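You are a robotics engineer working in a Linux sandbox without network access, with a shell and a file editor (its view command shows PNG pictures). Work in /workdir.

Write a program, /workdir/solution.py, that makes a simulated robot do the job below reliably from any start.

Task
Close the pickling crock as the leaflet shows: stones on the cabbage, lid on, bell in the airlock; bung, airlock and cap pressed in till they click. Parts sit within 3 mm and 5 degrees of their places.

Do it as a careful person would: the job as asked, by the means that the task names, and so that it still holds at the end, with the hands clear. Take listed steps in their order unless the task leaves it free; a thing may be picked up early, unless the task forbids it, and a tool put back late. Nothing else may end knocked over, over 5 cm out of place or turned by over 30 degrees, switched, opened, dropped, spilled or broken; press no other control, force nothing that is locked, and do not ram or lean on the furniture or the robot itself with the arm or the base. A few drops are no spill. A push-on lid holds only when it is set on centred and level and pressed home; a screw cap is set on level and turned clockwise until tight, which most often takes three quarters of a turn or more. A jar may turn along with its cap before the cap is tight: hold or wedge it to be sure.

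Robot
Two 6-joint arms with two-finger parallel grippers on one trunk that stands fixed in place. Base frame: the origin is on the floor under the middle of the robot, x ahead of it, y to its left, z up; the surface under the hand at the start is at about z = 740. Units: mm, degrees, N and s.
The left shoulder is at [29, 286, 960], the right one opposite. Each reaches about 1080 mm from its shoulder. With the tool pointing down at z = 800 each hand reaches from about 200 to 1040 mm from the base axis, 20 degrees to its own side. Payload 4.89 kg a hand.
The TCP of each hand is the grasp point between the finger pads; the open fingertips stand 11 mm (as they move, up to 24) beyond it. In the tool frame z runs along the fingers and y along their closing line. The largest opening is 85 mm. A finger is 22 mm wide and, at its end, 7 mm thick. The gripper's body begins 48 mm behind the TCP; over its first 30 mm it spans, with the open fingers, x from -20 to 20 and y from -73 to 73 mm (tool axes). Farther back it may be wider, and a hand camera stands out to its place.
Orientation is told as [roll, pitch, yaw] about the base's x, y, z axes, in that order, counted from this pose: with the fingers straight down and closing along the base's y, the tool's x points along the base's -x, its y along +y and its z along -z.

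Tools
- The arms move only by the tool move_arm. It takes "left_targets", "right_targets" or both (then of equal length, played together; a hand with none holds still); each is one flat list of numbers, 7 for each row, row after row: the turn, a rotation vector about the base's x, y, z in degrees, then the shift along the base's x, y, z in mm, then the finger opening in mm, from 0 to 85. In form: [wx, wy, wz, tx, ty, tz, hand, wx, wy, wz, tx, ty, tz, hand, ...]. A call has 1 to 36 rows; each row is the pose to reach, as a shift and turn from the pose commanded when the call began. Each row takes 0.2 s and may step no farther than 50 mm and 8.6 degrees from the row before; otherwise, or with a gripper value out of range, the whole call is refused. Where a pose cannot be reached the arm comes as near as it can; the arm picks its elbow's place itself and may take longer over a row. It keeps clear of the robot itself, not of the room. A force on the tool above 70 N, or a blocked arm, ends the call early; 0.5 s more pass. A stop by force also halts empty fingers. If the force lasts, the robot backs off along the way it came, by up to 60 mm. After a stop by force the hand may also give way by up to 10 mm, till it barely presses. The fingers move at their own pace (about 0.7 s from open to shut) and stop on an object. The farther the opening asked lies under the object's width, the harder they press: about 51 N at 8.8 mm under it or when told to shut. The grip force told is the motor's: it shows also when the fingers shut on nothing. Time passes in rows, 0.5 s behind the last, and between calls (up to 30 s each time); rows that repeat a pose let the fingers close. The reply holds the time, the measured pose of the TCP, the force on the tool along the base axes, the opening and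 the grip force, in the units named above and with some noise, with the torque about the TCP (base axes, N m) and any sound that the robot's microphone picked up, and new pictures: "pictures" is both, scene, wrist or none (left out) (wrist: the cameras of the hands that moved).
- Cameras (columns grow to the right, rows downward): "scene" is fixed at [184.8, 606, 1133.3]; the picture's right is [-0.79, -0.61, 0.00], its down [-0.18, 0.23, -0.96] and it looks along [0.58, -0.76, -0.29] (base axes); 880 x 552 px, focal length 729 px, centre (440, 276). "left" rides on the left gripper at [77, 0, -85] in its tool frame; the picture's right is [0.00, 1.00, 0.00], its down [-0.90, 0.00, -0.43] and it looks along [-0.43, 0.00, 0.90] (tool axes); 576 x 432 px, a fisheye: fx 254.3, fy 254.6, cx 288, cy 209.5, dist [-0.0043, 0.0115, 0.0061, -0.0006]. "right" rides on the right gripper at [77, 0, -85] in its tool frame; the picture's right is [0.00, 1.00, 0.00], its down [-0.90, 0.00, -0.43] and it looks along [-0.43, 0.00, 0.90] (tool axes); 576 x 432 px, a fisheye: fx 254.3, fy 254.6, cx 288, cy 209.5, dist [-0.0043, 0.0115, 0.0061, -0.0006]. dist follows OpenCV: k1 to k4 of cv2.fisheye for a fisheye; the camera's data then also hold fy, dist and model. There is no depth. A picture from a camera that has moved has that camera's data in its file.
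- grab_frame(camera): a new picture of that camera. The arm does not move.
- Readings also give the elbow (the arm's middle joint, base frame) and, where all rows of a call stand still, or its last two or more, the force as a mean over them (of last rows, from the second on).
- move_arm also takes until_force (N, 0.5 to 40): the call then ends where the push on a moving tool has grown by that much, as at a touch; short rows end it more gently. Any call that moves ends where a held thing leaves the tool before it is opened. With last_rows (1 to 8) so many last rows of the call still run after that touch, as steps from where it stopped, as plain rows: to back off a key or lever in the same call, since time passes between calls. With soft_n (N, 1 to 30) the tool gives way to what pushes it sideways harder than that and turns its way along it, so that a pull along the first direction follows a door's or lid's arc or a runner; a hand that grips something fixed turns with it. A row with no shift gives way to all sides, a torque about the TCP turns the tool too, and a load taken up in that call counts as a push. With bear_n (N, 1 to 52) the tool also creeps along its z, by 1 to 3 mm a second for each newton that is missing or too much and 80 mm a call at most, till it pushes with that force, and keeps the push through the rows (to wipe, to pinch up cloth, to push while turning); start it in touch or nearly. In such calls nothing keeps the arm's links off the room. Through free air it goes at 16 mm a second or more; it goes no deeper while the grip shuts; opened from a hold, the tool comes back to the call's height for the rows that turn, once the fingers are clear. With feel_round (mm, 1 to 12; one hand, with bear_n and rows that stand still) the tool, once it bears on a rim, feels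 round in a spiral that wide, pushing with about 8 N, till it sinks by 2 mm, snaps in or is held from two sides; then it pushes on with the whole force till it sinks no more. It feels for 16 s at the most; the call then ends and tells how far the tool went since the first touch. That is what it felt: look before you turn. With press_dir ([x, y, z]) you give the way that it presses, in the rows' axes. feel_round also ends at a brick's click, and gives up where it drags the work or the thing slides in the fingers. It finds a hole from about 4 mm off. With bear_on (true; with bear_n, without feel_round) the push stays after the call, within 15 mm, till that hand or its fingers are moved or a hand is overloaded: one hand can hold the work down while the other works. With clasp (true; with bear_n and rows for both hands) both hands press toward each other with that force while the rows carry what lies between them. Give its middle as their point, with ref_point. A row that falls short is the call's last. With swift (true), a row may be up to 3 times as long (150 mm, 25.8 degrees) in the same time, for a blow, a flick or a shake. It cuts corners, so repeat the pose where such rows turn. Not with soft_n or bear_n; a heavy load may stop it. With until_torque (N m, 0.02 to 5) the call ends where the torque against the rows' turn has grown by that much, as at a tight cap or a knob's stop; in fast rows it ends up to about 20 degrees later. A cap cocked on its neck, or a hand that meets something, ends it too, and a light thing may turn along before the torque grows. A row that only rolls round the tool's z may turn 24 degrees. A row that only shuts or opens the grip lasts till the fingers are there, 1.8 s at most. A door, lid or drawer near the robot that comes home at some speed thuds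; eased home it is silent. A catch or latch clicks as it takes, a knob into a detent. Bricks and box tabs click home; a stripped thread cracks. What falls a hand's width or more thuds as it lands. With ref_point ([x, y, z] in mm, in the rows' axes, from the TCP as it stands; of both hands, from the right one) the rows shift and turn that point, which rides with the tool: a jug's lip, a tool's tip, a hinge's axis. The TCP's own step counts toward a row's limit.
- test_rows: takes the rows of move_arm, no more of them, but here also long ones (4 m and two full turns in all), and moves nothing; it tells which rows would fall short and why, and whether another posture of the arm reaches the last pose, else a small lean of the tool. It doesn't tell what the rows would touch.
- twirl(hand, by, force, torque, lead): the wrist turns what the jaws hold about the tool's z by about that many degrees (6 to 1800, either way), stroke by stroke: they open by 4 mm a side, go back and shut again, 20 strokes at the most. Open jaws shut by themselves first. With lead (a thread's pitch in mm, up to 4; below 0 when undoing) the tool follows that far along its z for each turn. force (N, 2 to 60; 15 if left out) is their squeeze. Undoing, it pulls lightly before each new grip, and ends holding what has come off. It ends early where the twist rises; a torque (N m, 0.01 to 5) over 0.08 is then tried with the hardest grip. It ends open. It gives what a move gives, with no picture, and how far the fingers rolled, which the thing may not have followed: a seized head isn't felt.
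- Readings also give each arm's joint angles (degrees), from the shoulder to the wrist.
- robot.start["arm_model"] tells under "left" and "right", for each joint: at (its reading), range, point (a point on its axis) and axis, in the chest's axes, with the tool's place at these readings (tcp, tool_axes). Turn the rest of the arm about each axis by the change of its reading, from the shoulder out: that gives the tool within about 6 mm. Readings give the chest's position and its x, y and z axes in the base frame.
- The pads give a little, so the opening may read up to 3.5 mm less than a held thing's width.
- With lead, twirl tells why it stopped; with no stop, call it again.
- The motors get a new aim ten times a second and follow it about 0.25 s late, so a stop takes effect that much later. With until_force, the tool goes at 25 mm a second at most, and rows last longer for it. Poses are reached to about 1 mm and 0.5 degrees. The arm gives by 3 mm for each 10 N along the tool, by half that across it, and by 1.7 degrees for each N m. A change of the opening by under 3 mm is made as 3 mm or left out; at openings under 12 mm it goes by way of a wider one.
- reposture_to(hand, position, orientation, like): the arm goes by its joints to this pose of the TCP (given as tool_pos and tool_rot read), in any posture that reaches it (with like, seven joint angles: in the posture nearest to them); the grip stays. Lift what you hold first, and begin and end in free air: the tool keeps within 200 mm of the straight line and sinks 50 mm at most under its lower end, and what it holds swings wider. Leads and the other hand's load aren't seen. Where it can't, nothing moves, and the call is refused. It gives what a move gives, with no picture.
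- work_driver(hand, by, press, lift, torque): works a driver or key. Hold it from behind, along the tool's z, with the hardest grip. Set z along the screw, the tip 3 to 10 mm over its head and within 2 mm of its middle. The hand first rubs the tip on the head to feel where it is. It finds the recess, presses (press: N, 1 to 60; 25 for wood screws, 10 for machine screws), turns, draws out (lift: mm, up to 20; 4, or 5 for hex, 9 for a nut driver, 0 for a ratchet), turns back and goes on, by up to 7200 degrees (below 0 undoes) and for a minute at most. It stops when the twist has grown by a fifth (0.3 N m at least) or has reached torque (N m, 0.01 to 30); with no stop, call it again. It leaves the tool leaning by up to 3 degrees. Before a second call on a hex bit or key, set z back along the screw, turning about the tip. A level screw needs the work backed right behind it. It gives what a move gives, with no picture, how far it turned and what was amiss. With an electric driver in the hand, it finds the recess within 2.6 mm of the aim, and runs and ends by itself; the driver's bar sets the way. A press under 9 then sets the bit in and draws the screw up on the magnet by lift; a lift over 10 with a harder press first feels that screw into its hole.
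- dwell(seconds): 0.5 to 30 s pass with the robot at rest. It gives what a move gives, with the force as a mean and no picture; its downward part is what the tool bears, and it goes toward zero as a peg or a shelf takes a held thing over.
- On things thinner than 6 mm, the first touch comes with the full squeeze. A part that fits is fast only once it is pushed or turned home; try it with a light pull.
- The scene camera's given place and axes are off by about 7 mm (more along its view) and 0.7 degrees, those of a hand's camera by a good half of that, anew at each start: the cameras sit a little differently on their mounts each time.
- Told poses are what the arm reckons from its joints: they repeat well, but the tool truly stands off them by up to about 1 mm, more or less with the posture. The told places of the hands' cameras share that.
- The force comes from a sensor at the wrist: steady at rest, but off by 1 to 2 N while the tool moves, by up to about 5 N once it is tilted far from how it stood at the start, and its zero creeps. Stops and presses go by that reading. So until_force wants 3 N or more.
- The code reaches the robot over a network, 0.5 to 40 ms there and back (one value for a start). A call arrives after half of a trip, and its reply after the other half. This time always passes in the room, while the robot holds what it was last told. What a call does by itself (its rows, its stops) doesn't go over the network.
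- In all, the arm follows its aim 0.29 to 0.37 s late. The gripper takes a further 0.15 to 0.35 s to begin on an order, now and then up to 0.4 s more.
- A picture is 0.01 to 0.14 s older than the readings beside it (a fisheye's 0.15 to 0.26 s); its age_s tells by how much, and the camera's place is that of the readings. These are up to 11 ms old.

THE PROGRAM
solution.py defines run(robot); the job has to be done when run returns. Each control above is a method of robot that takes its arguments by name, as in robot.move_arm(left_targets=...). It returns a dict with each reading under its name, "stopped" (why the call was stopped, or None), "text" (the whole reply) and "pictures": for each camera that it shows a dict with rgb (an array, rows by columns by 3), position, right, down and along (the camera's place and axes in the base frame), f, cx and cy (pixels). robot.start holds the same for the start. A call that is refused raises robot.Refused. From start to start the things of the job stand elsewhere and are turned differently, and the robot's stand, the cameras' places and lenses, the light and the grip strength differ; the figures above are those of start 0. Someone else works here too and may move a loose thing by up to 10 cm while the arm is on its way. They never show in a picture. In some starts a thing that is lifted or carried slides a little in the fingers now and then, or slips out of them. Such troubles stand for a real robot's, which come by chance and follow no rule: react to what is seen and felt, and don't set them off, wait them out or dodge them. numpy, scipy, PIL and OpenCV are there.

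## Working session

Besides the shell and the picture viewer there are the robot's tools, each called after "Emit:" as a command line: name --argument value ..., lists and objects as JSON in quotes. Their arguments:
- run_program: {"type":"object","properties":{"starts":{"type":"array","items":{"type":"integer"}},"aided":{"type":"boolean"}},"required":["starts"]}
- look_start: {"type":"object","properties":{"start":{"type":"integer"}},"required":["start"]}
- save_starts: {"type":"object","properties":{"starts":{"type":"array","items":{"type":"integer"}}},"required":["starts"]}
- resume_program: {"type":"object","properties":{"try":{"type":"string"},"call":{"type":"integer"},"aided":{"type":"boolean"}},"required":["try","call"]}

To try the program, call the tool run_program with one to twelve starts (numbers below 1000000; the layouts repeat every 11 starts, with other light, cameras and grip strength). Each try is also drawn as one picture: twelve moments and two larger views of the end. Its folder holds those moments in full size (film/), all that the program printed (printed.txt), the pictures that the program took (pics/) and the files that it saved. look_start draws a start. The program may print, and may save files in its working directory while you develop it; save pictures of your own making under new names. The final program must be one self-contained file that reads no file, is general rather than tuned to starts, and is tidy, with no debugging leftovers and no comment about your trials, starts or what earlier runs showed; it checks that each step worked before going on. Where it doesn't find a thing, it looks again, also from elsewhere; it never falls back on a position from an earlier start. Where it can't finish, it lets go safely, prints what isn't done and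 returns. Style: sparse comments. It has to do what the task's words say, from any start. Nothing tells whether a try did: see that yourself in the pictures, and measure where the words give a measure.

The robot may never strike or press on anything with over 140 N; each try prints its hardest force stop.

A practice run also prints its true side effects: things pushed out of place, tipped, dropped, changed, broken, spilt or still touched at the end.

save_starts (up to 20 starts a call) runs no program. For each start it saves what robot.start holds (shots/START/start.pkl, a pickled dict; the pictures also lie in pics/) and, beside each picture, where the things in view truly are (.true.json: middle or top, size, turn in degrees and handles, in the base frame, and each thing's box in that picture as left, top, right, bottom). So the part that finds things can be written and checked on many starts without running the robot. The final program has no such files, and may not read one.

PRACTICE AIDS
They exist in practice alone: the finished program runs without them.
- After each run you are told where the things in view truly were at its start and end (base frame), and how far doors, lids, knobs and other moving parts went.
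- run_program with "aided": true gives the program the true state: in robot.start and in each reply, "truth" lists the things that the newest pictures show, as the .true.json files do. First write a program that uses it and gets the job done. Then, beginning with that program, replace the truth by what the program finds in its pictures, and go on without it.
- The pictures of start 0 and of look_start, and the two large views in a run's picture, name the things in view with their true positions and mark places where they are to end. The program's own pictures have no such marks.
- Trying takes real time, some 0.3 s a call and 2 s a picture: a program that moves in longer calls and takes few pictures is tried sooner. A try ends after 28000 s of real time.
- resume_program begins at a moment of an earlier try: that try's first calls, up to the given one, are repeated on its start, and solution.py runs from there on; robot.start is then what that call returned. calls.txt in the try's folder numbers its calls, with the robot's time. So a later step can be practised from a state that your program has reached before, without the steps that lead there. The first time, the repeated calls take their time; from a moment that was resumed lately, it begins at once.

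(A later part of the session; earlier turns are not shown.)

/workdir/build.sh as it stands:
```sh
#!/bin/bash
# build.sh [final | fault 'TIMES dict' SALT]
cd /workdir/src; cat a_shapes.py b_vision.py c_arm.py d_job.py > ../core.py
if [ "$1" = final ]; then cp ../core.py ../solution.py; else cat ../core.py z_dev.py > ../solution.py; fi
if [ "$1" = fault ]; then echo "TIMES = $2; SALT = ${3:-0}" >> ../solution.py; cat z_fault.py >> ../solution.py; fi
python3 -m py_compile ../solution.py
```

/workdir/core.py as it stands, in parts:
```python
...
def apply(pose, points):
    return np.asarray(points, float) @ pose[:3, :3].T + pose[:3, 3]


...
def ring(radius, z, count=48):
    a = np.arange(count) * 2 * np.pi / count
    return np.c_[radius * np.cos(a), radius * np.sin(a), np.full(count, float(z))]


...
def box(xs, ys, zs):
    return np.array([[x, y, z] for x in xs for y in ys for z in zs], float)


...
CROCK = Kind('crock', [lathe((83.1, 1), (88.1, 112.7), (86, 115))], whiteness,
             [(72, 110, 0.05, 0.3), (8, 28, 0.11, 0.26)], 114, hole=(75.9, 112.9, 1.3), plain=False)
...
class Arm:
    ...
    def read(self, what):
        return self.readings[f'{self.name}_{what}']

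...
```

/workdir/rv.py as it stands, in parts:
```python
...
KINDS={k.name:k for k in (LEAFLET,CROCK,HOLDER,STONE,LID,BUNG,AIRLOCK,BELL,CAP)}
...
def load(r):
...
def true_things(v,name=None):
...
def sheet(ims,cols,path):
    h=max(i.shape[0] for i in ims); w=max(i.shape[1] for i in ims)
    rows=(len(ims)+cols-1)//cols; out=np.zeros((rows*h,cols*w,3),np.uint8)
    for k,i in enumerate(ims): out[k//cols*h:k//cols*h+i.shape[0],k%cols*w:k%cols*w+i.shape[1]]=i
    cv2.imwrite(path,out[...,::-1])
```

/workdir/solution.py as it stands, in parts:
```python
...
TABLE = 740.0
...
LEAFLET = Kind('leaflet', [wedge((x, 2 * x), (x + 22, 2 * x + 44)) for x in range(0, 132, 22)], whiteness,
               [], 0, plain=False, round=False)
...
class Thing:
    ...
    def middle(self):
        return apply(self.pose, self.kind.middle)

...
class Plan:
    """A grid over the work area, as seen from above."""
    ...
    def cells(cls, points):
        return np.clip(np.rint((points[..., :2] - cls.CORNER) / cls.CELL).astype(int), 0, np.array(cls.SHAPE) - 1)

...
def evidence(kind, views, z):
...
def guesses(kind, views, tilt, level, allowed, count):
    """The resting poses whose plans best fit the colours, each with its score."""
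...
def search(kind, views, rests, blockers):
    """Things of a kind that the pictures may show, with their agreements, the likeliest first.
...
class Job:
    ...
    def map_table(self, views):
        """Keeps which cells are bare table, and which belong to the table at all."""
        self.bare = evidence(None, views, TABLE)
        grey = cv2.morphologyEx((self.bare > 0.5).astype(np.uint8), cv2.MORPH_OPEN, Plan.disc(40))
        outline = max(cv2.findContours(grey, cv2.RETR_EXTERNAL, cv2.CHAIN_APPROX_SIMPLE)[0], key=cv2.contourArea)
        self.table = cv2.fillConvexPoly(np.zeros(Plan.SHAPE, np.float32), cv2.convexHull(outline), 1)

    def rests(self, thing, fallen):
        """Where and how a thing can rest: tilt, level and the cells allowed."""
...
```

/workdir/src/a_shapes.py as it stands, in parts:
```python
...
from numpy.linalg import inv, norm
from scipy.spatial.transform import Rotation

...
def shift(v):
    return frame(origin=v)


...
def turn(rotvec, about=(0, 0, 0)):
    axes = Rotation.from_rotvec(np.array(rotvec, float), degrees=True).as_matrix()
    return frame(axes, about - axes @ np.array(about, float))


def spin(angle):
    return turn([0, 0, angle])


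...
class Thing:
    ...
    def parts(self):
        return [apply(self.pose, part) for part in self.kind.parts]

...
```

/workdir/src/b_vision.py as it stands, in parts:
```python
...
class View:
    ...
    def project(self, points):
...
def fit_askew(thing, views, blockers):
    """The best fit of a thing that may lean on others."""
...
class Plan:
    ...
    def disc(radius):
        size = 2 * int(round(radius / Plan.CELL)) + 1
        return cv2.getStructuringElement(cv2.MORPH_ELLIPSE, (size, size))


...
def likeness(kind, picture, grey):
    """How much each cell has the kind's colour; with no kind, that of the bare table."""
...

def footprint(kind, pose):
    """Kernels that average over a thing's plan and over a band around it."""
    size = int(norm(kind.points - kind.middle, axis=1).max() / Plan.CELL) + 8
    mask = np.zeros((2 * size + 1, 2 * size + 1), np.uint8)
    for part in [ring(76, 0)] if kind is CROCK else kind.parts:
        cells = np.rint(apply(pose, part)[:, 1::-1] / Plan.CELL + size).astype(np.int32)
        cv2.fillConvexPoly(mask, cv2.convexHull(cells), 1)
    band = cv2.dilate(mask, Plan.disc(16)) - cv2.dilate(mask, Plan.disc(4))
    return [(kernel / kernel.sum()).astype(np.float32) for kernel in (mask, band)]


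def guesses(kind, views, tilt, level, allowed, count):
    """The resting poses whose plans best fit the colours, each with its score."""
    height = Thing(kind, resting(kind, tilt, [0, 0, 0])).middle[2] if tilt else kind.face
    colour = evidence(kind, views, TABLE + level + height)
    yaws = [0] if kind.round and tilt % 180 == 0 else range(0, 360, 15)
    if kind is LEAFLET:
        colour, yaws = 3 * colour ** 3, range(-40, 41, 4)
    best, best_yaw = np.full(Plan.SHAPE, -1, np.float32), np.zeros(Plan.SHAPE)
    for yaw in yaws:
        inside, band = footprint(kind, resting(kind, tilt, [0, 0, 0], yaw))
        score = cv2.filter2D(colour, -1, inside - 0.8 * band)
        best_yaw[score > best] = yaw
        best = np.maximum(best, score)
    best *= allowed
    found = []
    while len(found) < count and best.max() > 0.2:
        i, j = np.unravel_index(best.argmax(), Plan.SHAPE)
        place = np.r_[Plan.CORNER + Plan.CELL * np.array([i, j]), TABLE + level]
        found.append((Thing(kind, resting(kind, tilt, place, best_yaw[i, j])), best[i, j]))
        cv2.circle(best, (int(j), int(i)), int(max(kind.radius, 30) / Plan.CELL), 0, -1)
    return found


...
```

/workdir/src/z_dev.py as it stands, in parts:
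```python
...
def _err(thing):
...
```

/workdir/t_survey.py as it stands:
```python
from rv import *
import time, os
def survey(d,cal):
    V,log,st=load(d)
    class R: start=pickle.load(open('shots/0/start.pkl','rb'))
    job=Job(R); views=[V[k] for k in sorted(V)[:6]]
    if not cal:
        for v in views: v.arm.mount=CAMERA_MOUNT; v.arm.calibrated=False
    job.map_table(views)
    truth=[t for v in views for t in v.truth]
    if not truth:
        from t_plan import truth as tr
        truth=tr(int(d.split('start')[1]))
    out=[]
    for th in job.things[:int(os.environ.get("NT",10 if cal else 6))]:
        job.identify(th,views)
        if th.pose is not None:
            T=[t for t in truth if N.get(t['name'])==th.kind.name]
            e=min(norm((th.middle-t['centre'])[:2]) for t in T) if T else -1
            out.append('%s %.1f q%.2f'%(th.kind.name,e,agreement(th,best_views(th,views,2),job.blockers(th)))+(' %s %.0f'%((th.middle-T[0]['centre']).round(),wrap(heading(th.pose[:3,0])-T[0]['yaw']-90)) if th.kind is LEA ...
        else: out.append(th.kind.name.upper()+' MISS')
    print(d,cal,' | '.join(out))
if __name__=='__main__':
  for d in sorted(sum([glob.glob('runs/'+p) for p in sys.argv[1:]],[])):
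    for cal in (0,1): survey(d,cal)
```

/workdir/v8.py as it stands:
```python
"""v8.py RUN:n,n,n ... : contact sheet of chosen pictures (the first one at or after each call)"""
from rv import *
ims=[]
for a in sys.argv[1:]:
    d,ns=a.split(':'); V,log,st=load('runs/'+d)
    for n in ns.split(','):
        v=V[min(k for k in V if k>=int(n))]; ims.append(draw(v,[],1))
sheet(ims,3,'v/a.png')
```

```bash
cd /workdir && cat > t_leaf.py <<'E'
from rv import *
import solution as S
ims=[]
for d in sorted(sum([glob.glob('runs/'+p) for p in sys.argv[1:]],[])):
    V,log,st=load(d); views=[V[k] for k in sorted(V)[:6]]
    class R: start=pickle.load(open('shots/0/start.pkl','rb'))
    job=Job(R); job.map_table(views)
    c=evidence(LEAFLET,views,TABLE)
    g=guesses(LEAFLET,views,0,0,job.table,3)
    f=search(LEAFLET,views,job.rests(job.leaflet,False),[])
    print(d,[(t.middle[:2].round().tolist(),round(float(s),2)) for t,s in g],[(t.middle[:2].round().tolist(),round(float(s),2)) for t,s in f])
    im=(np.dstack([c,c,c*0.7+0.3*job.table])*255).astype(np.uint8)
    for t,s in g:
        cv2.polylines(im,[cv2.convexHull(Plan.cells(np.vstack(t.parts))[:,::-1].astype(np.int32))],True,(255,0,0))
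    for t,s in f[:1]:
        cv2.polylines(im,[cv2.convexHull(Plan.cells(np.vstack(t.parts))[:,::-1].astype(np.int32))],True,(0,255,0))
    ims.append(im[::-1,::-1][:300,130:670])
sheet(ims,3,'v/a.png')
E
python3 t_leaf.py 013_start12 013_start16 013_start19 013_start21 013_start20 012_start6 | cut -c1-250
```

```text
runs/012_start6 [([1102.0, -180.0], 1.23), ([520.0, -770.0], 0.91), ([730.0, -415.0], 0.75)] [([1100.0, -181.0], 0.2), ([520.0, -772.0], 0.08), ([732.0, -412.0], 0.05)]
runs/013_start12 [([1118.0, -122.0], 1.23), ([868.0, -365.0], 0.73), ([720.0, -195.0], 0.67)] [([1118.0, -124.0], 0.15), ([718.0, -193.0], 0.1), ([869.0, -366.0], 0.06)]
runs/013_start16 [([1105.0, -245.0], 1.17), ([825.0, -285.0], 0.83), ([858.0, -508.0], 0.8)] [([1107.0, -246.0], 0.19), ([825.0, -282.0], 0.11), ([858.0, -509.0], 0.08)]
runs/013_start19 [([1140.0, -88.0], 1.18), ([482.0, -385.0], 0.72), ([610.0, -188.0], 0.71)] [([1141.0, -86.0], 0.12), ([482.0, -387.0], 0.07), ([612.0, -186.0], 0.04)]
runs/013_start20 [([1040.0, -248.0], 1.07), ([1252.0, -308.0], 0.87), ([812.0, -342.0], 0.77)] [([1041.0, -253.0], 0.37), ([1254.0, -301.0], 0.19), ([812.0, -343.0], 0.08)]
runs/013_start21 [([1168.0, -20.0], 1.13), ([985.0, -270.0], 0.78), ([908.0, -478.0], 0.64)] [([1168.0, -21.0], 0.21), ([985.0, -271.0], 0.11), ([906.0, -472.0], 0.08)]
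```

View /workdir/v/a.png

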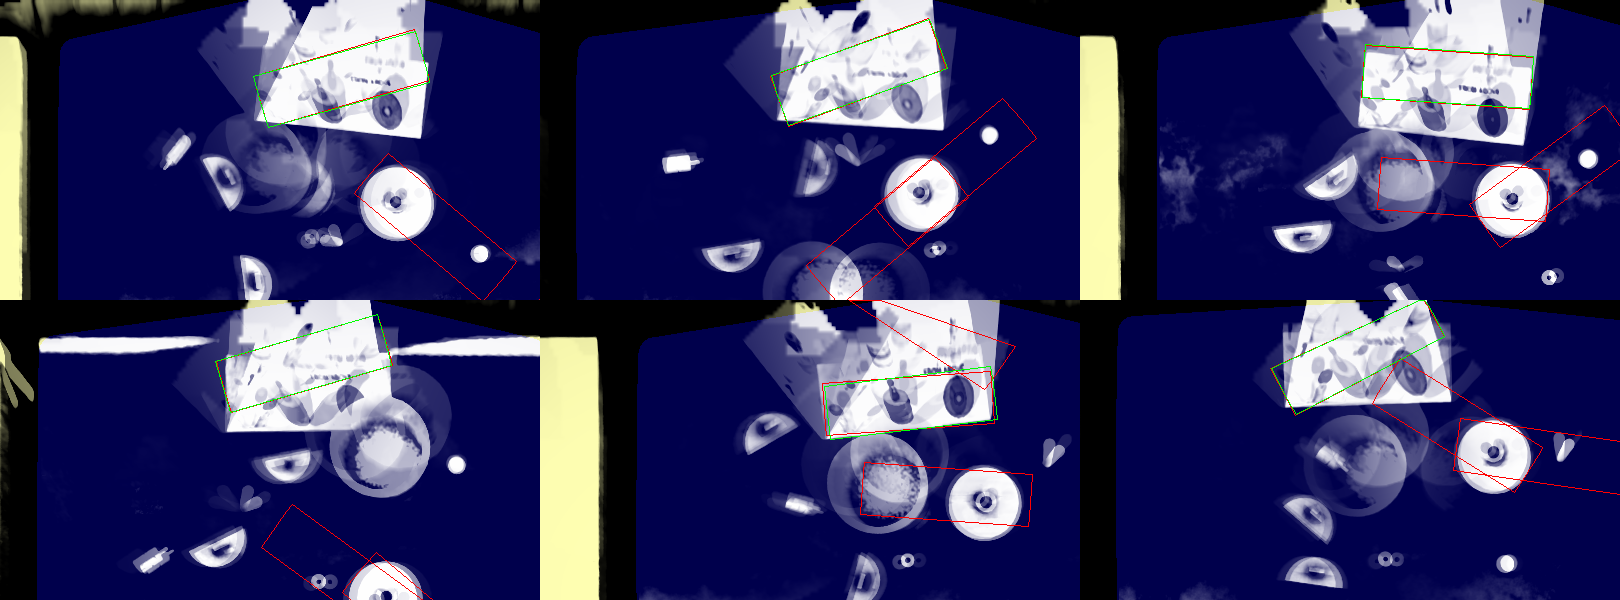

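```bash
cd /workdir && python3 - <<'E'
p='src/b_vision.py'; s=open(p).read()
old=s[s.index('def footprint(kind, pose):'):s.index('def guesses(')]
new='''def footprint(kind, pose):
    """Kernels that average over a thing's plan and over a band around it."""
    def plan(parts):
        grid = np.zeros((2 * size + 1, 2 * size + 1), np.uint8)
        for part in parts:
            cells = np.rint(apply(pose, part)[:, 1::-1] / Plan.CELL + size).astype(np.int32)
            cv2.fillConvexPoly(grid, cv2.convexHull(cells), 1)
        return grid

    size = int(norm(kind.points - kind.middle, axis=1).max() / Plan.CELL) + 8
    mask = plan([ring(76, 0)] if kind is CROCK else kind.parts)
    band = cv2.dilate(mask, Plan.disc(16)) - cv2.dilate(mask, Plan.disc(4))
    telling = plan([box((-30, 20), (-240, 240), [0])]) if kind is LEAFLET else 1
    return [(kernel / kernel.sum()).astype(np.float32) for kernel in (mask * telling, band * telling)]


'''
s=s.replace(old,new)
s=s.replace('''    yaws = [0] if kind.round and tilt % 180 == 0 else range(0, 360, 15)
    if kind is LEAFLET:
        colour, yaws = 3 * colour ** 3, range(-40, 41, 4)
''','''    yaws = [0] if kind.round and tilt % 180 == 0 else range(-30, 31, 2) if kind is LEAFLET else range(0, 360, 15)
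''')
open(p,'w').write(s)
E
./build.sh && time NT=1 python3 t_survey.py '013*' '012*' '017*' | grep ^runs | cut -c6- | paste - - 
```

```text
012_start1 0 leaflet -1.0 q0.39	012_start1 1 leaflet -1.0 q0.61
012_start10 0 leaflet -1.0 q0.56	012_start10 1 leaflet -1.0 q0.41
012_start2 0 leaflet -1.0 q0.44	012_start2 1 leaflet -1.0 q0.52
012_start3 0 leaflet -1.0 q0.43	012_start3 1 leaflet -1.0 q0.50
012_start4 0 leaflet 28.0 q0.62 [-27.  -8.  -1.] 1	012_start4 1 leaflet 28.9 q0.69 [-29.  -1.  -1.] 1
012_start5 0 leaflet 17.8 q0.33 [-18.   2.  -1.] -0	012_start5 1 leaflet 27.3 q0.61 [-27.   4.  -1.] 0
012_start6 0 leaflet 26.5 q0.63 [-26.   1.  -1.] -0	012_start6 1 leaflet 27.5 q0.51 [-27.   3.  -1.] -0
012_start7 0 leaflet -1.0 q0.54	012_start7 1 leaflet -1.0 q0.60
012_start8 0 leaflet -1.0 q0.23	012_start8 1 leaflet -1.0 q0.36
012_start9 0 leaflet 24.5 q0.48 [-24.   4.  -1.] -0	012_start9 1 leaflet 24.4 q0.53 [-24.  -3.  -1.] 0
013_start11 0 leaflet 29.7 q0.49 [-30.  -2.  -1.] -1	013_start11 1 leaflet 23.2 q0.37 [-23.  -1.  -1.] 1
013_start12 0 leaflet -1.0 q0.53	013_start12 1 leaflet -1.0 q0.62
013_start13 0 leaflet -1.0 q0.52	013_start13 1 leaflet -1.0 q0.49
013_start14 0 leaflet -1.0 q0.40	013_start14 1 leaflet -1.0 q0.56
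013_start15 0 leaflet 27.5 q0.66 [-27.  -3.  -1.] 1	013_start15 1 leaflet 29.3 q0.66 [-29.   1.  -1.] 1
013_start16 0 leaflet 20.6 q0.46 [-20.   3.  -1.] 0	013_start16 1 leaflet 26.3 q0.59 [-26.   3.  -1.] -0
013_start17 0 leaflet 26.9 q0.52 [-27.   1.  -1.] -0	013_start17 1 leaflet 28.0 q0.58 [-28.   3.  -1.] -0
013_start18 0 leaflet -1.0 q0.37	013_start18 1 leaflet -1.0 q0.59
013_start19 0 leaflet -1.0 q0.41	013_start19 1 leaflet -1.0 q0.39
013_start20 0 leaflet 29.1 q0.68 [-28.  -6.  -1.] -1	013_start20 1 leaflet 27.6 q0.69 [-27.  -5.  -1.] -0
013_start21 0 leaflet -1.0 q0.34	013_start21 1 leaflet -1.0 q0.62
013_start22 0 leaflet 28.9 q0.31 [-29.  -3.  -1.] 0	013_start22 1 leaflet 26.0 q0.57 [-26.  -1.  -1.] -0
017_start23 0 leaflet -1.0 q0.50	017_start23 1 leaflet -1.0 q0.59
017_start24 0 leaflet -1.0 q0.43	017_start24 1 leaflet -1.0 q0.51
017_start25 0 leaflet -1.0 q0.54	017_start25 1 leaflet -1.0 q0.47
017_start26 0 leaflet 26.7 q0.68 [-27.  -1.  -1.] 0	017_start26 1 leaflet 29.5 q0.71 [-30.  -1.  -1.] 0
017_start27 0 leaflet 26.9 q0.47 [-26.   6.  -1.] -0	017_start27 1 leaflet 27.6 q0.63 [-27.   3.  -1.] -0
017_start28 0 leaflet 28.0 q0.60 [-28.  -3.  -1.] -0	017_start28 1 leaflet 28.4 q0.55 [-28.   2.  -1.] -0
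real	1m46.823s
user	1m47.295s
sys	0m1.948s
```

```bash
cd /workdir && python3 v8.py 017_start26:121,123,125 017_start27:126,128,130 017_start24:140,142,144; for r in 26 27; do grep -n -A12 "INJECTED lid" runs/017_start$r/log.txt | cut -c1-170; done
```

```text
71:117 222.0 INJECTED lid row 10 [ 807. -289.  891.]
72-Trying again: the right arm let the held thing go.
73-125 234.2 examine at [ 807. -288.]: lid [785.0, -360.7, 759.0] t0.0 err [16.0, 3.3, -49.0] T44 q0.12  (3.6s)
74-145 266.7 examine at [ 781. -344.]: lid [790.9, -345.8, 759.0] t0.0 err [21.9, 18.2, -49.0] T44 q0.21  (3.7s)
75-151 280.9 examine at [ 866. -345.]: lid [768.2, -349.7, 759.0] t0.0 err [-0.8, 14.3, -49.0] T44 q0.10  (3.5s)
76-157 292.8 examine nothing 
77-189 340.1 examine at [ 777. -341.]: lid [806.1, -347.1, 759.0] t0.0 err [37.1, 16.9, -49.0] T44 q0.20  (3.8s)
78-195 354.6 examine at [ 857. -380.]: lid [784.7, -348.9, 759.0] t0.0 err [15.7, 15.1, -49.0] T44 q0.17  (3.7s)
79-Stopped: the lid was not found.
80-Not done: lid, bung, airlock, bell, cap.
73:122 230.1 INJECTED lid row 6 [ 793. -241.  891.]
74-Trying again: the right arm let the held thing go.
75-130 242.6 examine at [ 793. -241.]: lid [821.0, -295.8, 759.0] t0.0 err [24.0, 17.2, -57.0] T53 q0.06  (3.9s)
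76-150 275.8 examine at [ 801. -285.]: lid [784.5, -298.3, 842.0] t0.0 err [-12.5, 14.7, 26.0] T53 q0.11  (3.5s)
77-156 289.8 examine at [ 878. -253.]: lid [792.3, -292.9, 838.1] t38.3 err [-4.7, 20.1, 22.1] T53 q0.27 ASKEW (3.6s)
78-188 339.6 examine at [ 792. -289.]: lid [1150.0, -34.0, 752.6] t27.4 err [353.0, 279.0, -63.4] T53 q0.22 ASKEW (3.8s)
79-194 353.8 examine at [1151.  -98.]: lid [793.2, -314.1, 759.0] t0.0 err [-3.8, -1.1, -57.0] T53 q0.13  (3.7s)
80-Stopped: the lid was not found.
81-Not done: lid, bung, airlock, bell, cap.
```

View /workdir/v/a.png

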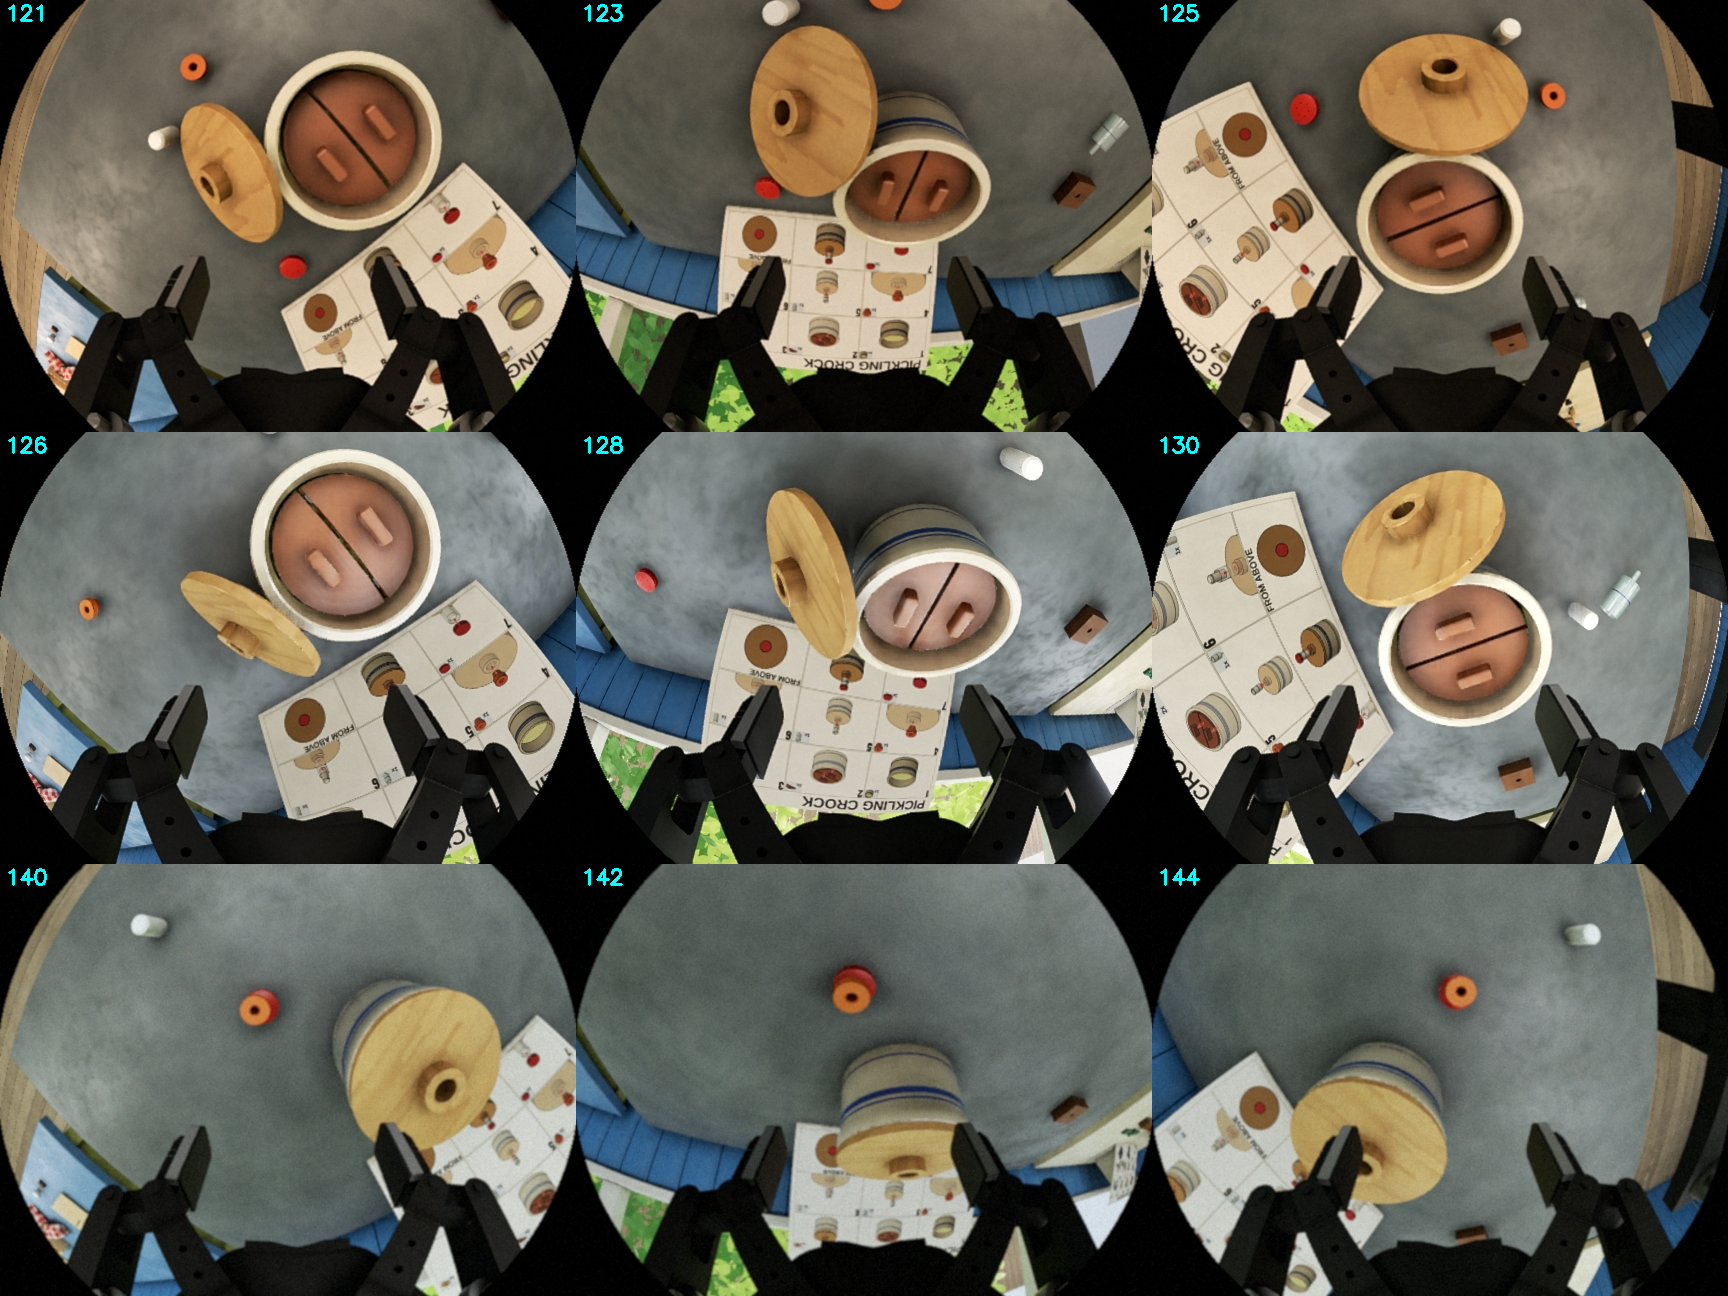

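```bash
cd /workdir && cat s3.py; python3 s3.py 2>&1 | cut -c1-220 | tail -30
```

```text
import pickle,glob,re,sys,numpy as np
for d in sorted(sum([glob.glob('runs/'+p) for p in sys.argv[1:]],[]),key=lambda s:int(s.split('start')[1])):
    st,log=pickle.load(open(d+'/rec.pkl','rb')); prev=st
    pl=[(int(a),b) for a,b in re.findall(r'(\d+) +[\d.]+ plan (\w+)',open(d+'/log.txt').read())]
    for i,(n,k,r) in enumerate(log,1):
        if n!='move_arm': continue
        if 'left the tool' in (r['stopped'] or ''):
            h='left' if 'left_targets' in k else 'right'; rows=np.array(k[h+'_targets']).reshape(-1,7)
            p0,p1=np.array(prev[h+'_tool_pos']),np.array(r[h+'_tool_pos'])
            print(d[5:],[b for a,b in pl if a<i][-1],r['stopped'][11:17],'of',len(rows),'dt %.1f'%(r['clock']-prev['clock']),'moved',(p1-p0).round(),'of',rows[-1,3:6].round(), 'open',prev[h+'_opening'])
        prev=r
```

```bash
cd /workdir && python3 s3.py '012*' '013*' '017*' 2>&1 | cut -c1-220 | tail -30; ls runs | head -20
```

```text
012_start1 stone row 6  of 16 dt 1.9 moved [-96. -29.  57.] of [-311.  -94.  122.] open 13.9
012_start5 lid row 6  of 9 dt 1.8 moved [ 31.  27. 117.] of [ 57.  51. 137.] open 43.5
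013_start11 bung row 10 of 20 dt 2.5 moved [ 51. 242.  42.] of [ 93. 438. 152.] open 23.1
013_start18 stone row 5  of 16 dt 1.5 moved [73.  4. 44.] of [303.  16. 122.] open 14.0
013_start20 stone row 4  of 14 dt 1.4 moved [ 9. -6. 94.] of [ 204. -127.  122.] open 14.1
013_start20 bell row 8  of 19 dt 2.1 moved [-44. 159.  43.] of [-100.  359.  225.] open 23.9
013_start22 bung row 11 of 20 dt 2.6 moved [ 53. 252.  54.] of [ 92. 438. 152.] open 23.5
017_start24 stone row 6  of 13 dt 1.7 moved [-22. -76.  99.] of [ -70. -242.  132.] open 14.0
002_start6
003_start0
007_start0
008_start3
009_start0
010_start0
011_start1
011_start2
011_start3
011_start4
012_start1
012_start10
012_start2
012_start3
012_start4
012_start5
012_start6
012_start7
012_start8
012_start9
```

```bash
cd /workdir && grep -n -E "examine" runs/017_start*/log.txt | grep -E "T[1-9][0-9]*|ASKEW" | cut -c6-170 | head -50
```

```text
017_start23/log.txt:26: 49  92.3 examine at [ 617. -101.]: stone [707.1, -102.6, 771.2] t27.7 err [2.1, 8.4, 15.2] T152 dyaw -179.5 q0.96 ASKEW (5.2s)
017_start23/log.txt:27: 55 108.5 examine at [ 707. -103.]: stone [706.9, -103.0, 771.2] t28.1 err [1.9, 8.0, 15.2] T152 dyaw -179.5 q1.00 ASKEW (4.3s)
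017_start23/log.txt:33: 72 145.8 examine at [ 707. -103.]: stone [707.6, -102.8, 770.9] t28.0 err [2.6, 8.2, 14.9] T152 dyaw -179.8 q0.98 ASKEW (4.5s)
017_start23/log.txt:39: 88 179.0 examine at [ 708. -103.]: stone [707.1, -103.0, 771.7] t28.2 err [2.1, 8.0, 15.7] T152 dyaw -179.5 q0.98 ASKEW (4.6s)
017_start23/log.txt:45:103 206.7 examine at [ 707. -103.]: stone [707.4, -103.2, 771.8] t28.2 err [2.4, 7.8, 15.8] T152 dyaw -179.6 q0.98 ASKEW (4.8s)
017_start23/log.txt:51:121 246.5 examine at [ 707. -103.]: stone [707.5, -102.9, 771.3] t28.1 err [2.5, 8.1, 15.3] T152 dyaw -179.5 q0.98 ASKEW (4.6s)
017_start23/log.txt:57:138 284.4 examine at [ 707. -103.]: stone [707.5, -102.9, 771.4] t28.2 err [2.5, 8.1, 15.4] T152 dyaw -179.5 q0.98 ASKEW (4.3s)
017_start23/log.txt:63:153 316.6 examine at [ 709. -103.]: stone [707.2, -102.8, 771.3] t28.1 err [2.2, 8.2, 15.3] T152 dyaw -179.7 q0.98 ASKEW (4.3s)
017_start23/log.txt:69:168 344.4 examine at [ 707. -103.]: stone [707.2, -102.9, 771.4] t28.0 err [2.2, 8.1, 15.4] T152 dyaw -179.5 q0.98 ASKEW (4.6s)
017_start23/log.txt:75:183 371.6 examine at [ 706. -102.]: stone [707.2, -103.0, 771.7] t28.3 err [2.2, 8.0, 15.7] T152 dyaw -179.6 q0.97 ASKEW (4.4s)
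017_start23/log.txt:81:201 412.1 examine at [ 706. -102.]: stone [707.3, -103.2, 771.7] t28.2 err [2.3, 7.8, 15.7] T152 dyaw -179.6 q0.98 ASKEW (4.8s)
017_start23/log.txt:87:218 450.5 examine at [ 707. -103.]: stone [707.3, -102.7, 771.6] t28.1 err [2.3, 8.3, 15.6] T152 dyaw -179.4 q0.98 ASKEW (4.9s)
017_start23/log.txt:93:233 483.4 examine at [ 708. -103.]: stone [707.3, -103.0, 771.4] t28.1 err [2.3, 8.0, 15.4] T152 dyaw -179.6 q0.98 ASKEW (4.8s)
017_start23/log.txt:99:248 512.4 examine at [ 707. -103.]: stone [707.6, -103.2, 771.6] t28.1 err [2.6, 7.8, 15.6] T152 dyaw -179.5 q0.98 ASKEW (5.0s)
017_start23/log.txt:105:263 540.1 examine at [ 707. -102.]: stone [707.2, -102.8, 771.9] t28.1 err [2.2, 8.2, 15.9] T152 dyaw -179.6 q0.98 ASKEW (5.1s)
017_start23/log.txt:111:280 580.1 examine at [ 707. -103.]: stone [707.2, -103.2, 771.5] t28.1 err [2.2, 7.8, 15.5] T152 dyaw -179.5 q0.98 ASKEW (4.9s)
017_start23/log.txt:117:297 618.6 examine at [ 707. -103.]: stone [707.5, -102.5, 770.7] t28.2 err [2.5, 8.5, 14.7] T152 dyaw -179.5 q0.98 ASKEW (4.7s)
017_start23/log.txt:123:312 651.3 examine at [ 708. -103.]: stone [708.0, -103.3, 772.0] t28.5 err [3.0, 7.7, 16.0] T152 dyaw -179.3 q0.97 ASKEW (4.7s)
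017_start23/log.txt:129:327 679.4 examine at [ 708. -103.]: stone [707.2, -103.0, 771.8] t28.6 err [2.2, 8.0, 15.8] T152 dyaw -179.4 q0.97 ASKEW (4.8s)
017_start23/log.txt:135:342 706.8 examine at [ 706. -101.]: stone [707.2, -102.9, 771.5] t28.1 err [2.2, 8.1, 15.5] T152 dyaw -179.6 q0.98 ASKEW (4.8s)
017_start23/log.txt:141:360 747.8 examine at [ 708. -103.]: stone [707.4, -102.8, 771.3] t28.0 err [2.4, 8.2, 15.3] T152 dyaw -179.6 q0.98 ASKEW (4.6s)
017_start24/log.txt:93:158 298.1 examine at [797. -88.]: bung [814.0, 276.0, 746.5] t39.1 err [144.0, 520.0, -18.5] T0 q0.54 ASKEW (5.8s)
017_start24/log.txt:94:178 338.3 examine at [818. 319.]: bung [665.2, -274.2, 751.9] t39.3 err [-4.8, -30.2, -13.1] T0 q1.00 ASKEW (5.1s)
017_start24/log.txt:95:185 354.9 examine at [ 665. -274.]: bung [802.1, -140.3, 884.5] t119.8 err [132.1, 103.7, 119.5] T0 q0.51 ASKEW (5.5s)
017_start24/log.txt:97:198 389.9 examine at [771. 261.]: bung [1084.9, -264.6, 748.0] t99.7 err [414.9, -20.6, -17.0] T0 q0.59 ASKEW (5.9s)
017_start24/log.txt:100:243 482.0 examine at [ 669. -279.]: bung [803.7, 259.2, 758.5] t89.2 err [133.7, 503.2, -6.5] T0 q0.91 ASKEW (5.9s)
017_start24/log.txt:101:250 500.8 examine at [1170.  101.]: bung [822.3, -113.8, 883.4] t134.6 err [152.3, 130.2, 118.4] T0 q0.73 ASKEW (6.0s)
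017_start25/log.txt:120:200 359.9 examine at [653. 139.]: airlock [762.0, 132.4, 758.1] t90.0 err [1.0, 0.4, 0.1] T90 q0.83  (2.7s)
017_start25/log.txt:121:206 373.1 examine at [762. 132.]: airlock [761.4, 132.2, 758.1] t90.0 err [0.4, 0.2, 0.1] T90 q0.77  (5.6s)
017_start25/log.txt:132:227 421.2 examine at [514. 114.]: airlock [514.1, 112.5, 758.1] t90.0 err [1.1, 0.5, 0.1] T90 q0.84  (2.7s)
017_start25/log.txt:154:266 486.1 examine at [ 776. -191.]: bell [762.7, -192.1, 752.1] t90.0 err [-0.3, -0.1, 0.1] T89 q1.00  (3.1s)
017_start26/log.txt:50: 91 171.4 examine at [728.  75.]: stone [770.1, 49.3, 763.9] t14.2 err [2.1, -0.7, 6.9] T0 dyaw -1.0 q0.87 ASKEW (4.4s)
017_start26/log.txt:73:125 234.2 examine at [ 807. -288.]: lid [785.0, -360.7, 759.0] t0.0 err [16.0, 3.3, -49.0] T44 q0.12  (3.6s)
017_start26/log.txt:74:145 266.7 examine at [ 781. -344.]: lid [790.9, -345.8, 759.0] t0.0 err [21.9, 18.2, -49.0] T44 q0.21  (3.7s)
017_start26/log.txt:75:151 280.9 examine at [ 866. -345.]: lid [768.2, -349.7, 759.0] t0.0 err [-0.8, 14.3, -49.0] T44 q0.10  (3.5s)
017_start26/log.txt:77:189 340.1 examine at [ 777. -341.]: lid [806.1, -347.1, 759.0] t0.0 err [37.1, 16.9, -49.0] T44 q0.20  (3.8s)
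017_start26/log.txt:78:195 354.6 examine at [ 857. -380.]: lid [784.7, -348.9, 759.0] t0.0 err [15.7, 15.1, -49.0] T44 q0.17  (3.7s)
017_start27/log.txt:75:130 242.6 examine at [ 793. -241.]: lid [821.0, -295.8, 759.0] t0.0 err [24.0, 17.2, -57.0] T53 q0.06  (3.9s)
017_start27/log.txt:76:150 275.8 examine at [ 801. -285.]: lid [784.5, -298.3, 842.0] t0.0 err [-12.5, 14.7, 26.0] T53 q0.11  (3.5s)
017_start27/log.txt:77:156 289.8 examine at [ 878. -253.]: lid [792.3, -292.9, 838.1] t38.3 err [-4.7, 20.1, 22.1] T53 q0.27 ASKEW (3.6s)
017_start27/log.txt:78:188 339.6 examine at [ 792. -289.]: lid [1150.0, -34.0, 752.6] t27.4 err [353.0, 279.0, -63.4] T53 q0.22 ASKEW (3.8s)
017_start27/log.txt:79:194 353.8 examine at [1151.  -98.]: lid [793.2, -314.1, 759.0] t0.0 err [-3.8, -1.1, -57.0] T53 q0.13  (3.7s)
017_start28/log.txt:73:134 273.9 examine at [829. -86.]: lid [825.0, -104.1, 871.0] t6.6 err [0.0, -0.1, -0.0] T7 q0.80 ASKEW (4.1s)
017_start28/log.txt:112:206 398.9 examine at [775. 201.]: airlock [894.2, 207.7, 758.1] t90.0 err [0.2, 0.7, 0.1] T90 q0.84  (2.7s)
017_start28/log.txt:113:212 412.0 examine at [894. 208.]: airlock [894.0, 207.1, 758.1] t90.0 err [-0.0, 0.1, 0.1] T90 q0.75  (5.9s)
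```

```bash
cd /workdir && sed -n 86,104p runs/017_start24/log.txt | cut -c1-170; python3 v8.py 017_start24:174,176,178,239,241,243
```

```text
132 242.7 pick w22.4 f53 F[ 0.1 -0.1  2.1] 
134 247.1 INJECTED bung row 6 [ 702. -220.  879.]
Trying again: the right arm let the held thing go.
138 252.8 refresh True lid [818.1, -131.3, 866.0] t0.0 err [0.1, -0.3, -0.0] T0 q[0.99] 
138 252.8 seen_in_seat False bung [702.2, -220.2, 879.4] t0.1 err [32.2, 23.8, 114.4] T0 q[0.23] 
144 262.1 examine at [ 702. -220.]: bung [805.2, 270.9, 754.5] t65.0 err [135.2, 514.9, -10.5] T0 q0.54  (5.4s)
151 280.4 examine at [805. 271.]: bung [796.6, -87.9, 879.5] t65.0 err [126.6, 156.1, 114.5] T0 q0.51  (5.0s)
158 298.1 examine at [797. -88.]: bung [814.0, 276.0, 746.5] t39.1 err [144.0, 520.0, -18.5] T0 q0.54 ASKEW (5.8s)
178 338.3 examine at [818. 319.]: bung [665.2, -274.2, 751.9] t39.3 err [-4.8, -30.2, -13.1] T0 q1.00 ASKEW (5.1s)
185 354.9 examine at [ 665. -274.]: bung [802.1, -140.3, 884.5] t119.8 err [132.1, 103.7, 119.5] T0 q0.51 ASKEW (5.5s)
191 370.8 examine at [ 802. -140.]: bung [770.9, 260.6, 756.9] t90.0 err [100.9, 504.6, -8.1] T0 q0.47  (6.0s)
198 389.9 examine at [771. 261.]: bung [1084.9, -264.6, 748.0] t99.7 err [414.9, -20.6, -17.0] T0 q0.59 ASKEW (5.9s)
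229 445.6 examine at [ 807. -132.]: bung [807.4, 263.1, 756.9] t90.0 err [137.4, 507.1, -8.1] T0 q0.44  (6.2s)
236 465.4 examine at [807. 263.]: bung [669.4, -279.5, 752.5] t0.0 err [-0.6, -35.5, -12.5] T0 q0.89  (4.3s)
243 482.0 examine at [ 669. -279.]: bung [803.7, 259.2, 758.5] t89.2 err [133.7, 503.2, -6.5] T0 q0.91 ASKEW (5.9s)
250 500.8 examine at [1170.  101.]: bung [822.3, -113.8, 883.4] t134.6 err [152.3, 130.2, 118.4] T0 q0.73 ASKEW (6.0s)
Stopped: the bung was not found.
Not done: bung, airlock, bell, cap.
```

View /workdir/v/a.png

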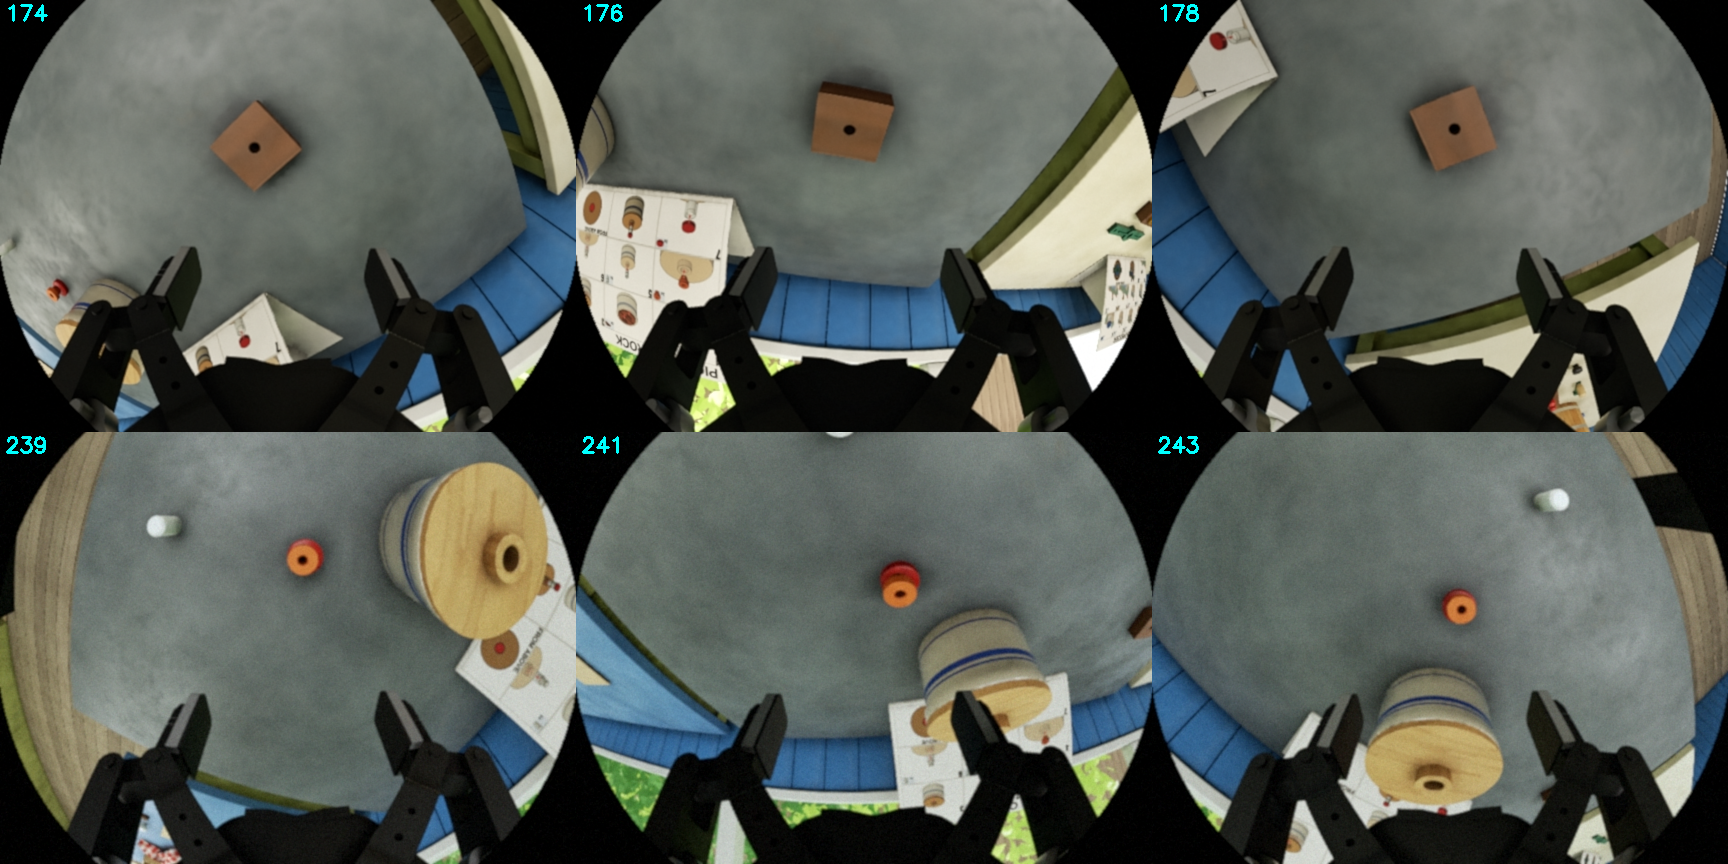

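```bash
cd /workdir && cat cases.py | head -60; python3 - <<'E'
p='src/b_vision.py'; s=open(p).read()
s+='''


def by_silhouette(kind, views, place):
    """The poses, either way up and however tilted, whose silhouettes best cover the kind's colour near a place."""
    def pose(x):
        return shift(x[:3]) @ turn([x[3], x[4], 0]) @ spin(x[5]) @ shift(-kind.middle)

    def loss(x):
        points, total = apply(pose(x), kind.parts[0][::2]), 0.0
        for view, gain in zip(views, gains):
            outline = cv2.convexHull(np.rint(view.project(points) * 16 / 3).astype(np.int32))
            total -= np.vdot(cv2.fillConvexPoly(np.zeros_like(gain), outline, 1, shift=4), gain)
        return total + 100 * max(TABLE - points[:, 2].min(), 0)

    pictures = [view.raw[::3, ::3] * view.arm.balance for view in views]
    gains = [((2 * likeness(kind, picture, None) - 1) * (picture.max(-1) > 40)).astype(np.float32)
             for picture in pictures]
    bounds = [(place[0] - 120, place[0] + 120), (place[1] - 120, place[1] + 120), (TABLE, TABLE + 170),
              (-70, 70), (-70, 70), (-180, 180)]
    best = pose(differential_evolution(loss, bounds, maxiter=70, popsize=12, seed=0, polish=False).x)
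    return [Thing(kind, best @ turn([0, tilt, 0], kind.parts[0].mean(0))) for tilt in (0, 180)]
'''
open(p,'w').write(s)
p='src/a_shapes.py'; s=open(p).read()
s=s.replace("from scipy.spatial.transform","from scipy.optimize import differential_evolution\nfrom scipy.spatial.transform")
open(p,'w').write(s)
E
./build.sh
cat > t_sil.py <<'E'
from rv import *
import time
ims=[]
for d,n,k,place in [('017_start26',125,'lid',(807,-288)),('017_start26',145,'lid',(781,-344)),('017_start27',130,'lid',(793,-241)),('017_start27',156,'lid',(878,-253)),('017_start28',134,'lid',(829,-86)),('017_start23',49,'stone',(617,-101)),('017_start23',55,'stone',(707,-103)),('017_start26',91,'stone',(728,75)),('017_start24',144,'bung',(702,-220))]:
    V,log,st=load('runs/'+d); views=[V[i] for i in sorted(V) if i<=n][-3:]
    bl=[t for v in views for t in true_things(v,'crock')][:1]
    t0=time.time(); starts=by_silhouette(KINDS[k],views,np.array(place,float)); t1=time.time()
    r=[fit_askew(s,views,bl) for s in starts]
    solution_=S._S; solution_['truth']=views[-1].truth
    print(d,n,'%.1fs %.1fs'%(t1-t0,time.time()-t1),S._err(starts[0]))
    for f,q in r: print('      ',S._err(f),'q%.2f'%q)
E
python3 t_sil.py
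```

```text
"""replays a run with its own solution.py and keeps the inputs of the vision steps"""
import sys, os, pickle, importlib.util, glob, io, contextlib, cv2, numpy as np
def pics(d,e): return sorted([f for f in glob.glob(d+'/pics/*.'+e) if '/000_' not in f and 'true' not in f],key=lambda f:int(f.split('/')[-1].split('_')[0]))
class Done(BaseException): pass
class Replay:
    class Refused(Exception): pass
    def __init__(s,d):
        s.start,s.log=pickle.load(open(d+'/rec.pkl','rb')); s.n=0; s.files=iter(pics(d,'png'))
    def __getattr__(s,name):
        def call(**kw):
            if s.n>=len(s.log): raise Done()
            nm,k,rep=s.log[s.n]; s.n+=1
            if nm!=name: print('diverged at',s.n,file=sys.stderr); raise Done()
            rep=dict(rep)
            if rep.get('pictures'): rep['pictures']={c:dict(p,rgb=cv2.imread(next(s.files))[...,::-1].copy()) for c,p in rep['pictures'].items()}
            return rep
        return call
def cases(d):
    if os.path.exists(d+'/cases.pkl'): return pickle.load(open(d+'/cases.pkl','rb'))
    spec=importlib.util.spec_from_file_location('old',d+'/solution.py'); M=importlib.util.module_from_spec(spec); sys.modules['old']=M; spec.loader.exec_module(M)
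    R=Replay(d); out=[]
    def wrap(name,get):
        f=getattr(M.Job,name)
        def g(self,*a,**k):
            c=dict(what=name,things=[(t.kind.name,None if t.pose is None else t.pose.copy(),t.done) for t in self.things],**get(self,*a,**k))
            r=f(self,*a,**k); c['n']=R.n; out.append(c); return r
        setattr(M.Job,name,g)
    def load(s,arm): return s.things.index(arm.load) if arm.load else None
    wrap('check_hold',lambda s,arm,*a,**k:dict(i=load(s,arm),load=load(s,arm)))
    wrap('refresh',lambda s,t,v,*a,**k:dict(kind=t.kind.name,pose=t.pose.copy(),i=s.things.index(t) if t in s.things else None,load=load(s,v.arm)))
    wrap('inspect',lambda s,t,arm,*a,**k:dict(i=s.things.index(t),load=None))
    try:
        with contextlib.redirect_stdout(io.StringIO()): M.run(R)
    except Done: pass
    pickle.dump(out,open(d+'/cases.pkl','wb')); return out
if __name__=='__main__':
    for d in sys.argv[1:]: print(d,len(cases(d)))
017_start26 125 0.3s 1.2s lid [770.0, -364.9, 807.6] t43.2 err [1.0, -0.9, -0.4] T44
       lid [769.1, -364.3, 807.8] t43.1 err [0.1, -0.3, -0.2] T44 q0.97
       lid [772.7, -357.1, 799.1] t136.8 err [3.7, 6.9, -8.9] T44 q0.90
017_start26 145 0.3s 1.2s lid [769.6, -364.4, 808.5] t43.7 err [0.6, -0.4, 0.5] T44
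       lid [769.2, -364.5, 808.1] t43.3 err [0.2, -0.5, 0.1] T44 q0.96
       lid [772.8, -357.3, 799.6] t136.6 err [3.8, 6.7, -8.4] T44 q0.95
017_start27 130 0.3s 1.0s lid [796.4, -313.1, 817.3] t53.4 err [-0.6, -0.1, 1.3] T53
       lid [797.1, -313.7, 816.0] t53.0 err [0.1, -0.7, 0.0] T53 q0.97
       lid [795.6, -304.4, 809.1] t127.0 err [-1.4, 8.6, -6.9] T53 q0.71
017_start27 156 0.3s 1.0s lid [796.4, -313.4, 817.1] t53.6 err [-0.6, -0.4, 1.1] T53
       lid [796.9, -313.4, 816.2] t53.0 err [-0.1, -0.4, 0.2] T53 q0.97
       lid [795.4, -304.2, 809.2] t127.0 err [-1.6, 8.8, -6.8] T53 q0.82
017_start28 134 0.2s 1.4s lid [825.8, -104.2, 872.7] t6.3 err [0.8, -0.2, 1.7] T7
       lid [825.0, -104.1, 871.0] t6.6 err [0.0, -0.1, -0.0] T7 q0.80
       lid [824.9, -105.4, 859.9] t173.9 err [-0.1, -1.4, -11.1] T7 q0.74
017_start23 49 0.4s 0.8s stone [711.5, -105.2, 775.1] t34.5 err [6.5, 5.8, 19.1] T152 dyaw -176.4
       stone [707.1, -102.6, 771.3] t27.8 err [2.1, 8.4, 15.3] T152 dyaw -179.5 q0.96
       stone [704.2, -110.5, 754.8] t152.0 err [-0.8, 0.5, -1.2] T152 dyaw 0.4 q1.00
017_start23 55 0.4s 0.8s stone [707.1, -103.9, 771.0] t27.0 err [2.1, 7.1, 15.0] T152 dyaw -179.7
       stone [706.9, -103.0, 771.4] t28.1 err [1.9, 8.0, 15.4] T152 dyaw -179.5 q1.00
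       stone [704.3, -111.0, 755.2] t152.0 err [-0.7, -0.0, -0.8] T152 dyaw 0.5 q1.00
017_start26 91 0.4s 0.8s stone [769.7, 50.4, 764.1] t12.8 err [1.7, 0.4, 7.1] T0 dyaw -0.9
       stone [770.2, 49.4, 764.0] t14.3 err [2.2, -0.6, 7.0] T0 dyaw -1.1 q0.86
       stone [766.4, 51.6, 746.7] t166.0 err [-1.6, 1.6, -10.3] T0 dyaw 178.7 q0.89
017_start24 144 0.5s 0.9s bung [673.7, -243.0, 763.2] t28.4 err [3.7, 1.0, -1.8] T0
       bung [669.8, -243.7, 764.7] t2.2 err [-0.2, 0.3, -0.3] T0 q0.67
       bung [668.4, -244.0, 778.1] t168.2 err [-1.6, -0.0, 13.1] T0 q0.54
```

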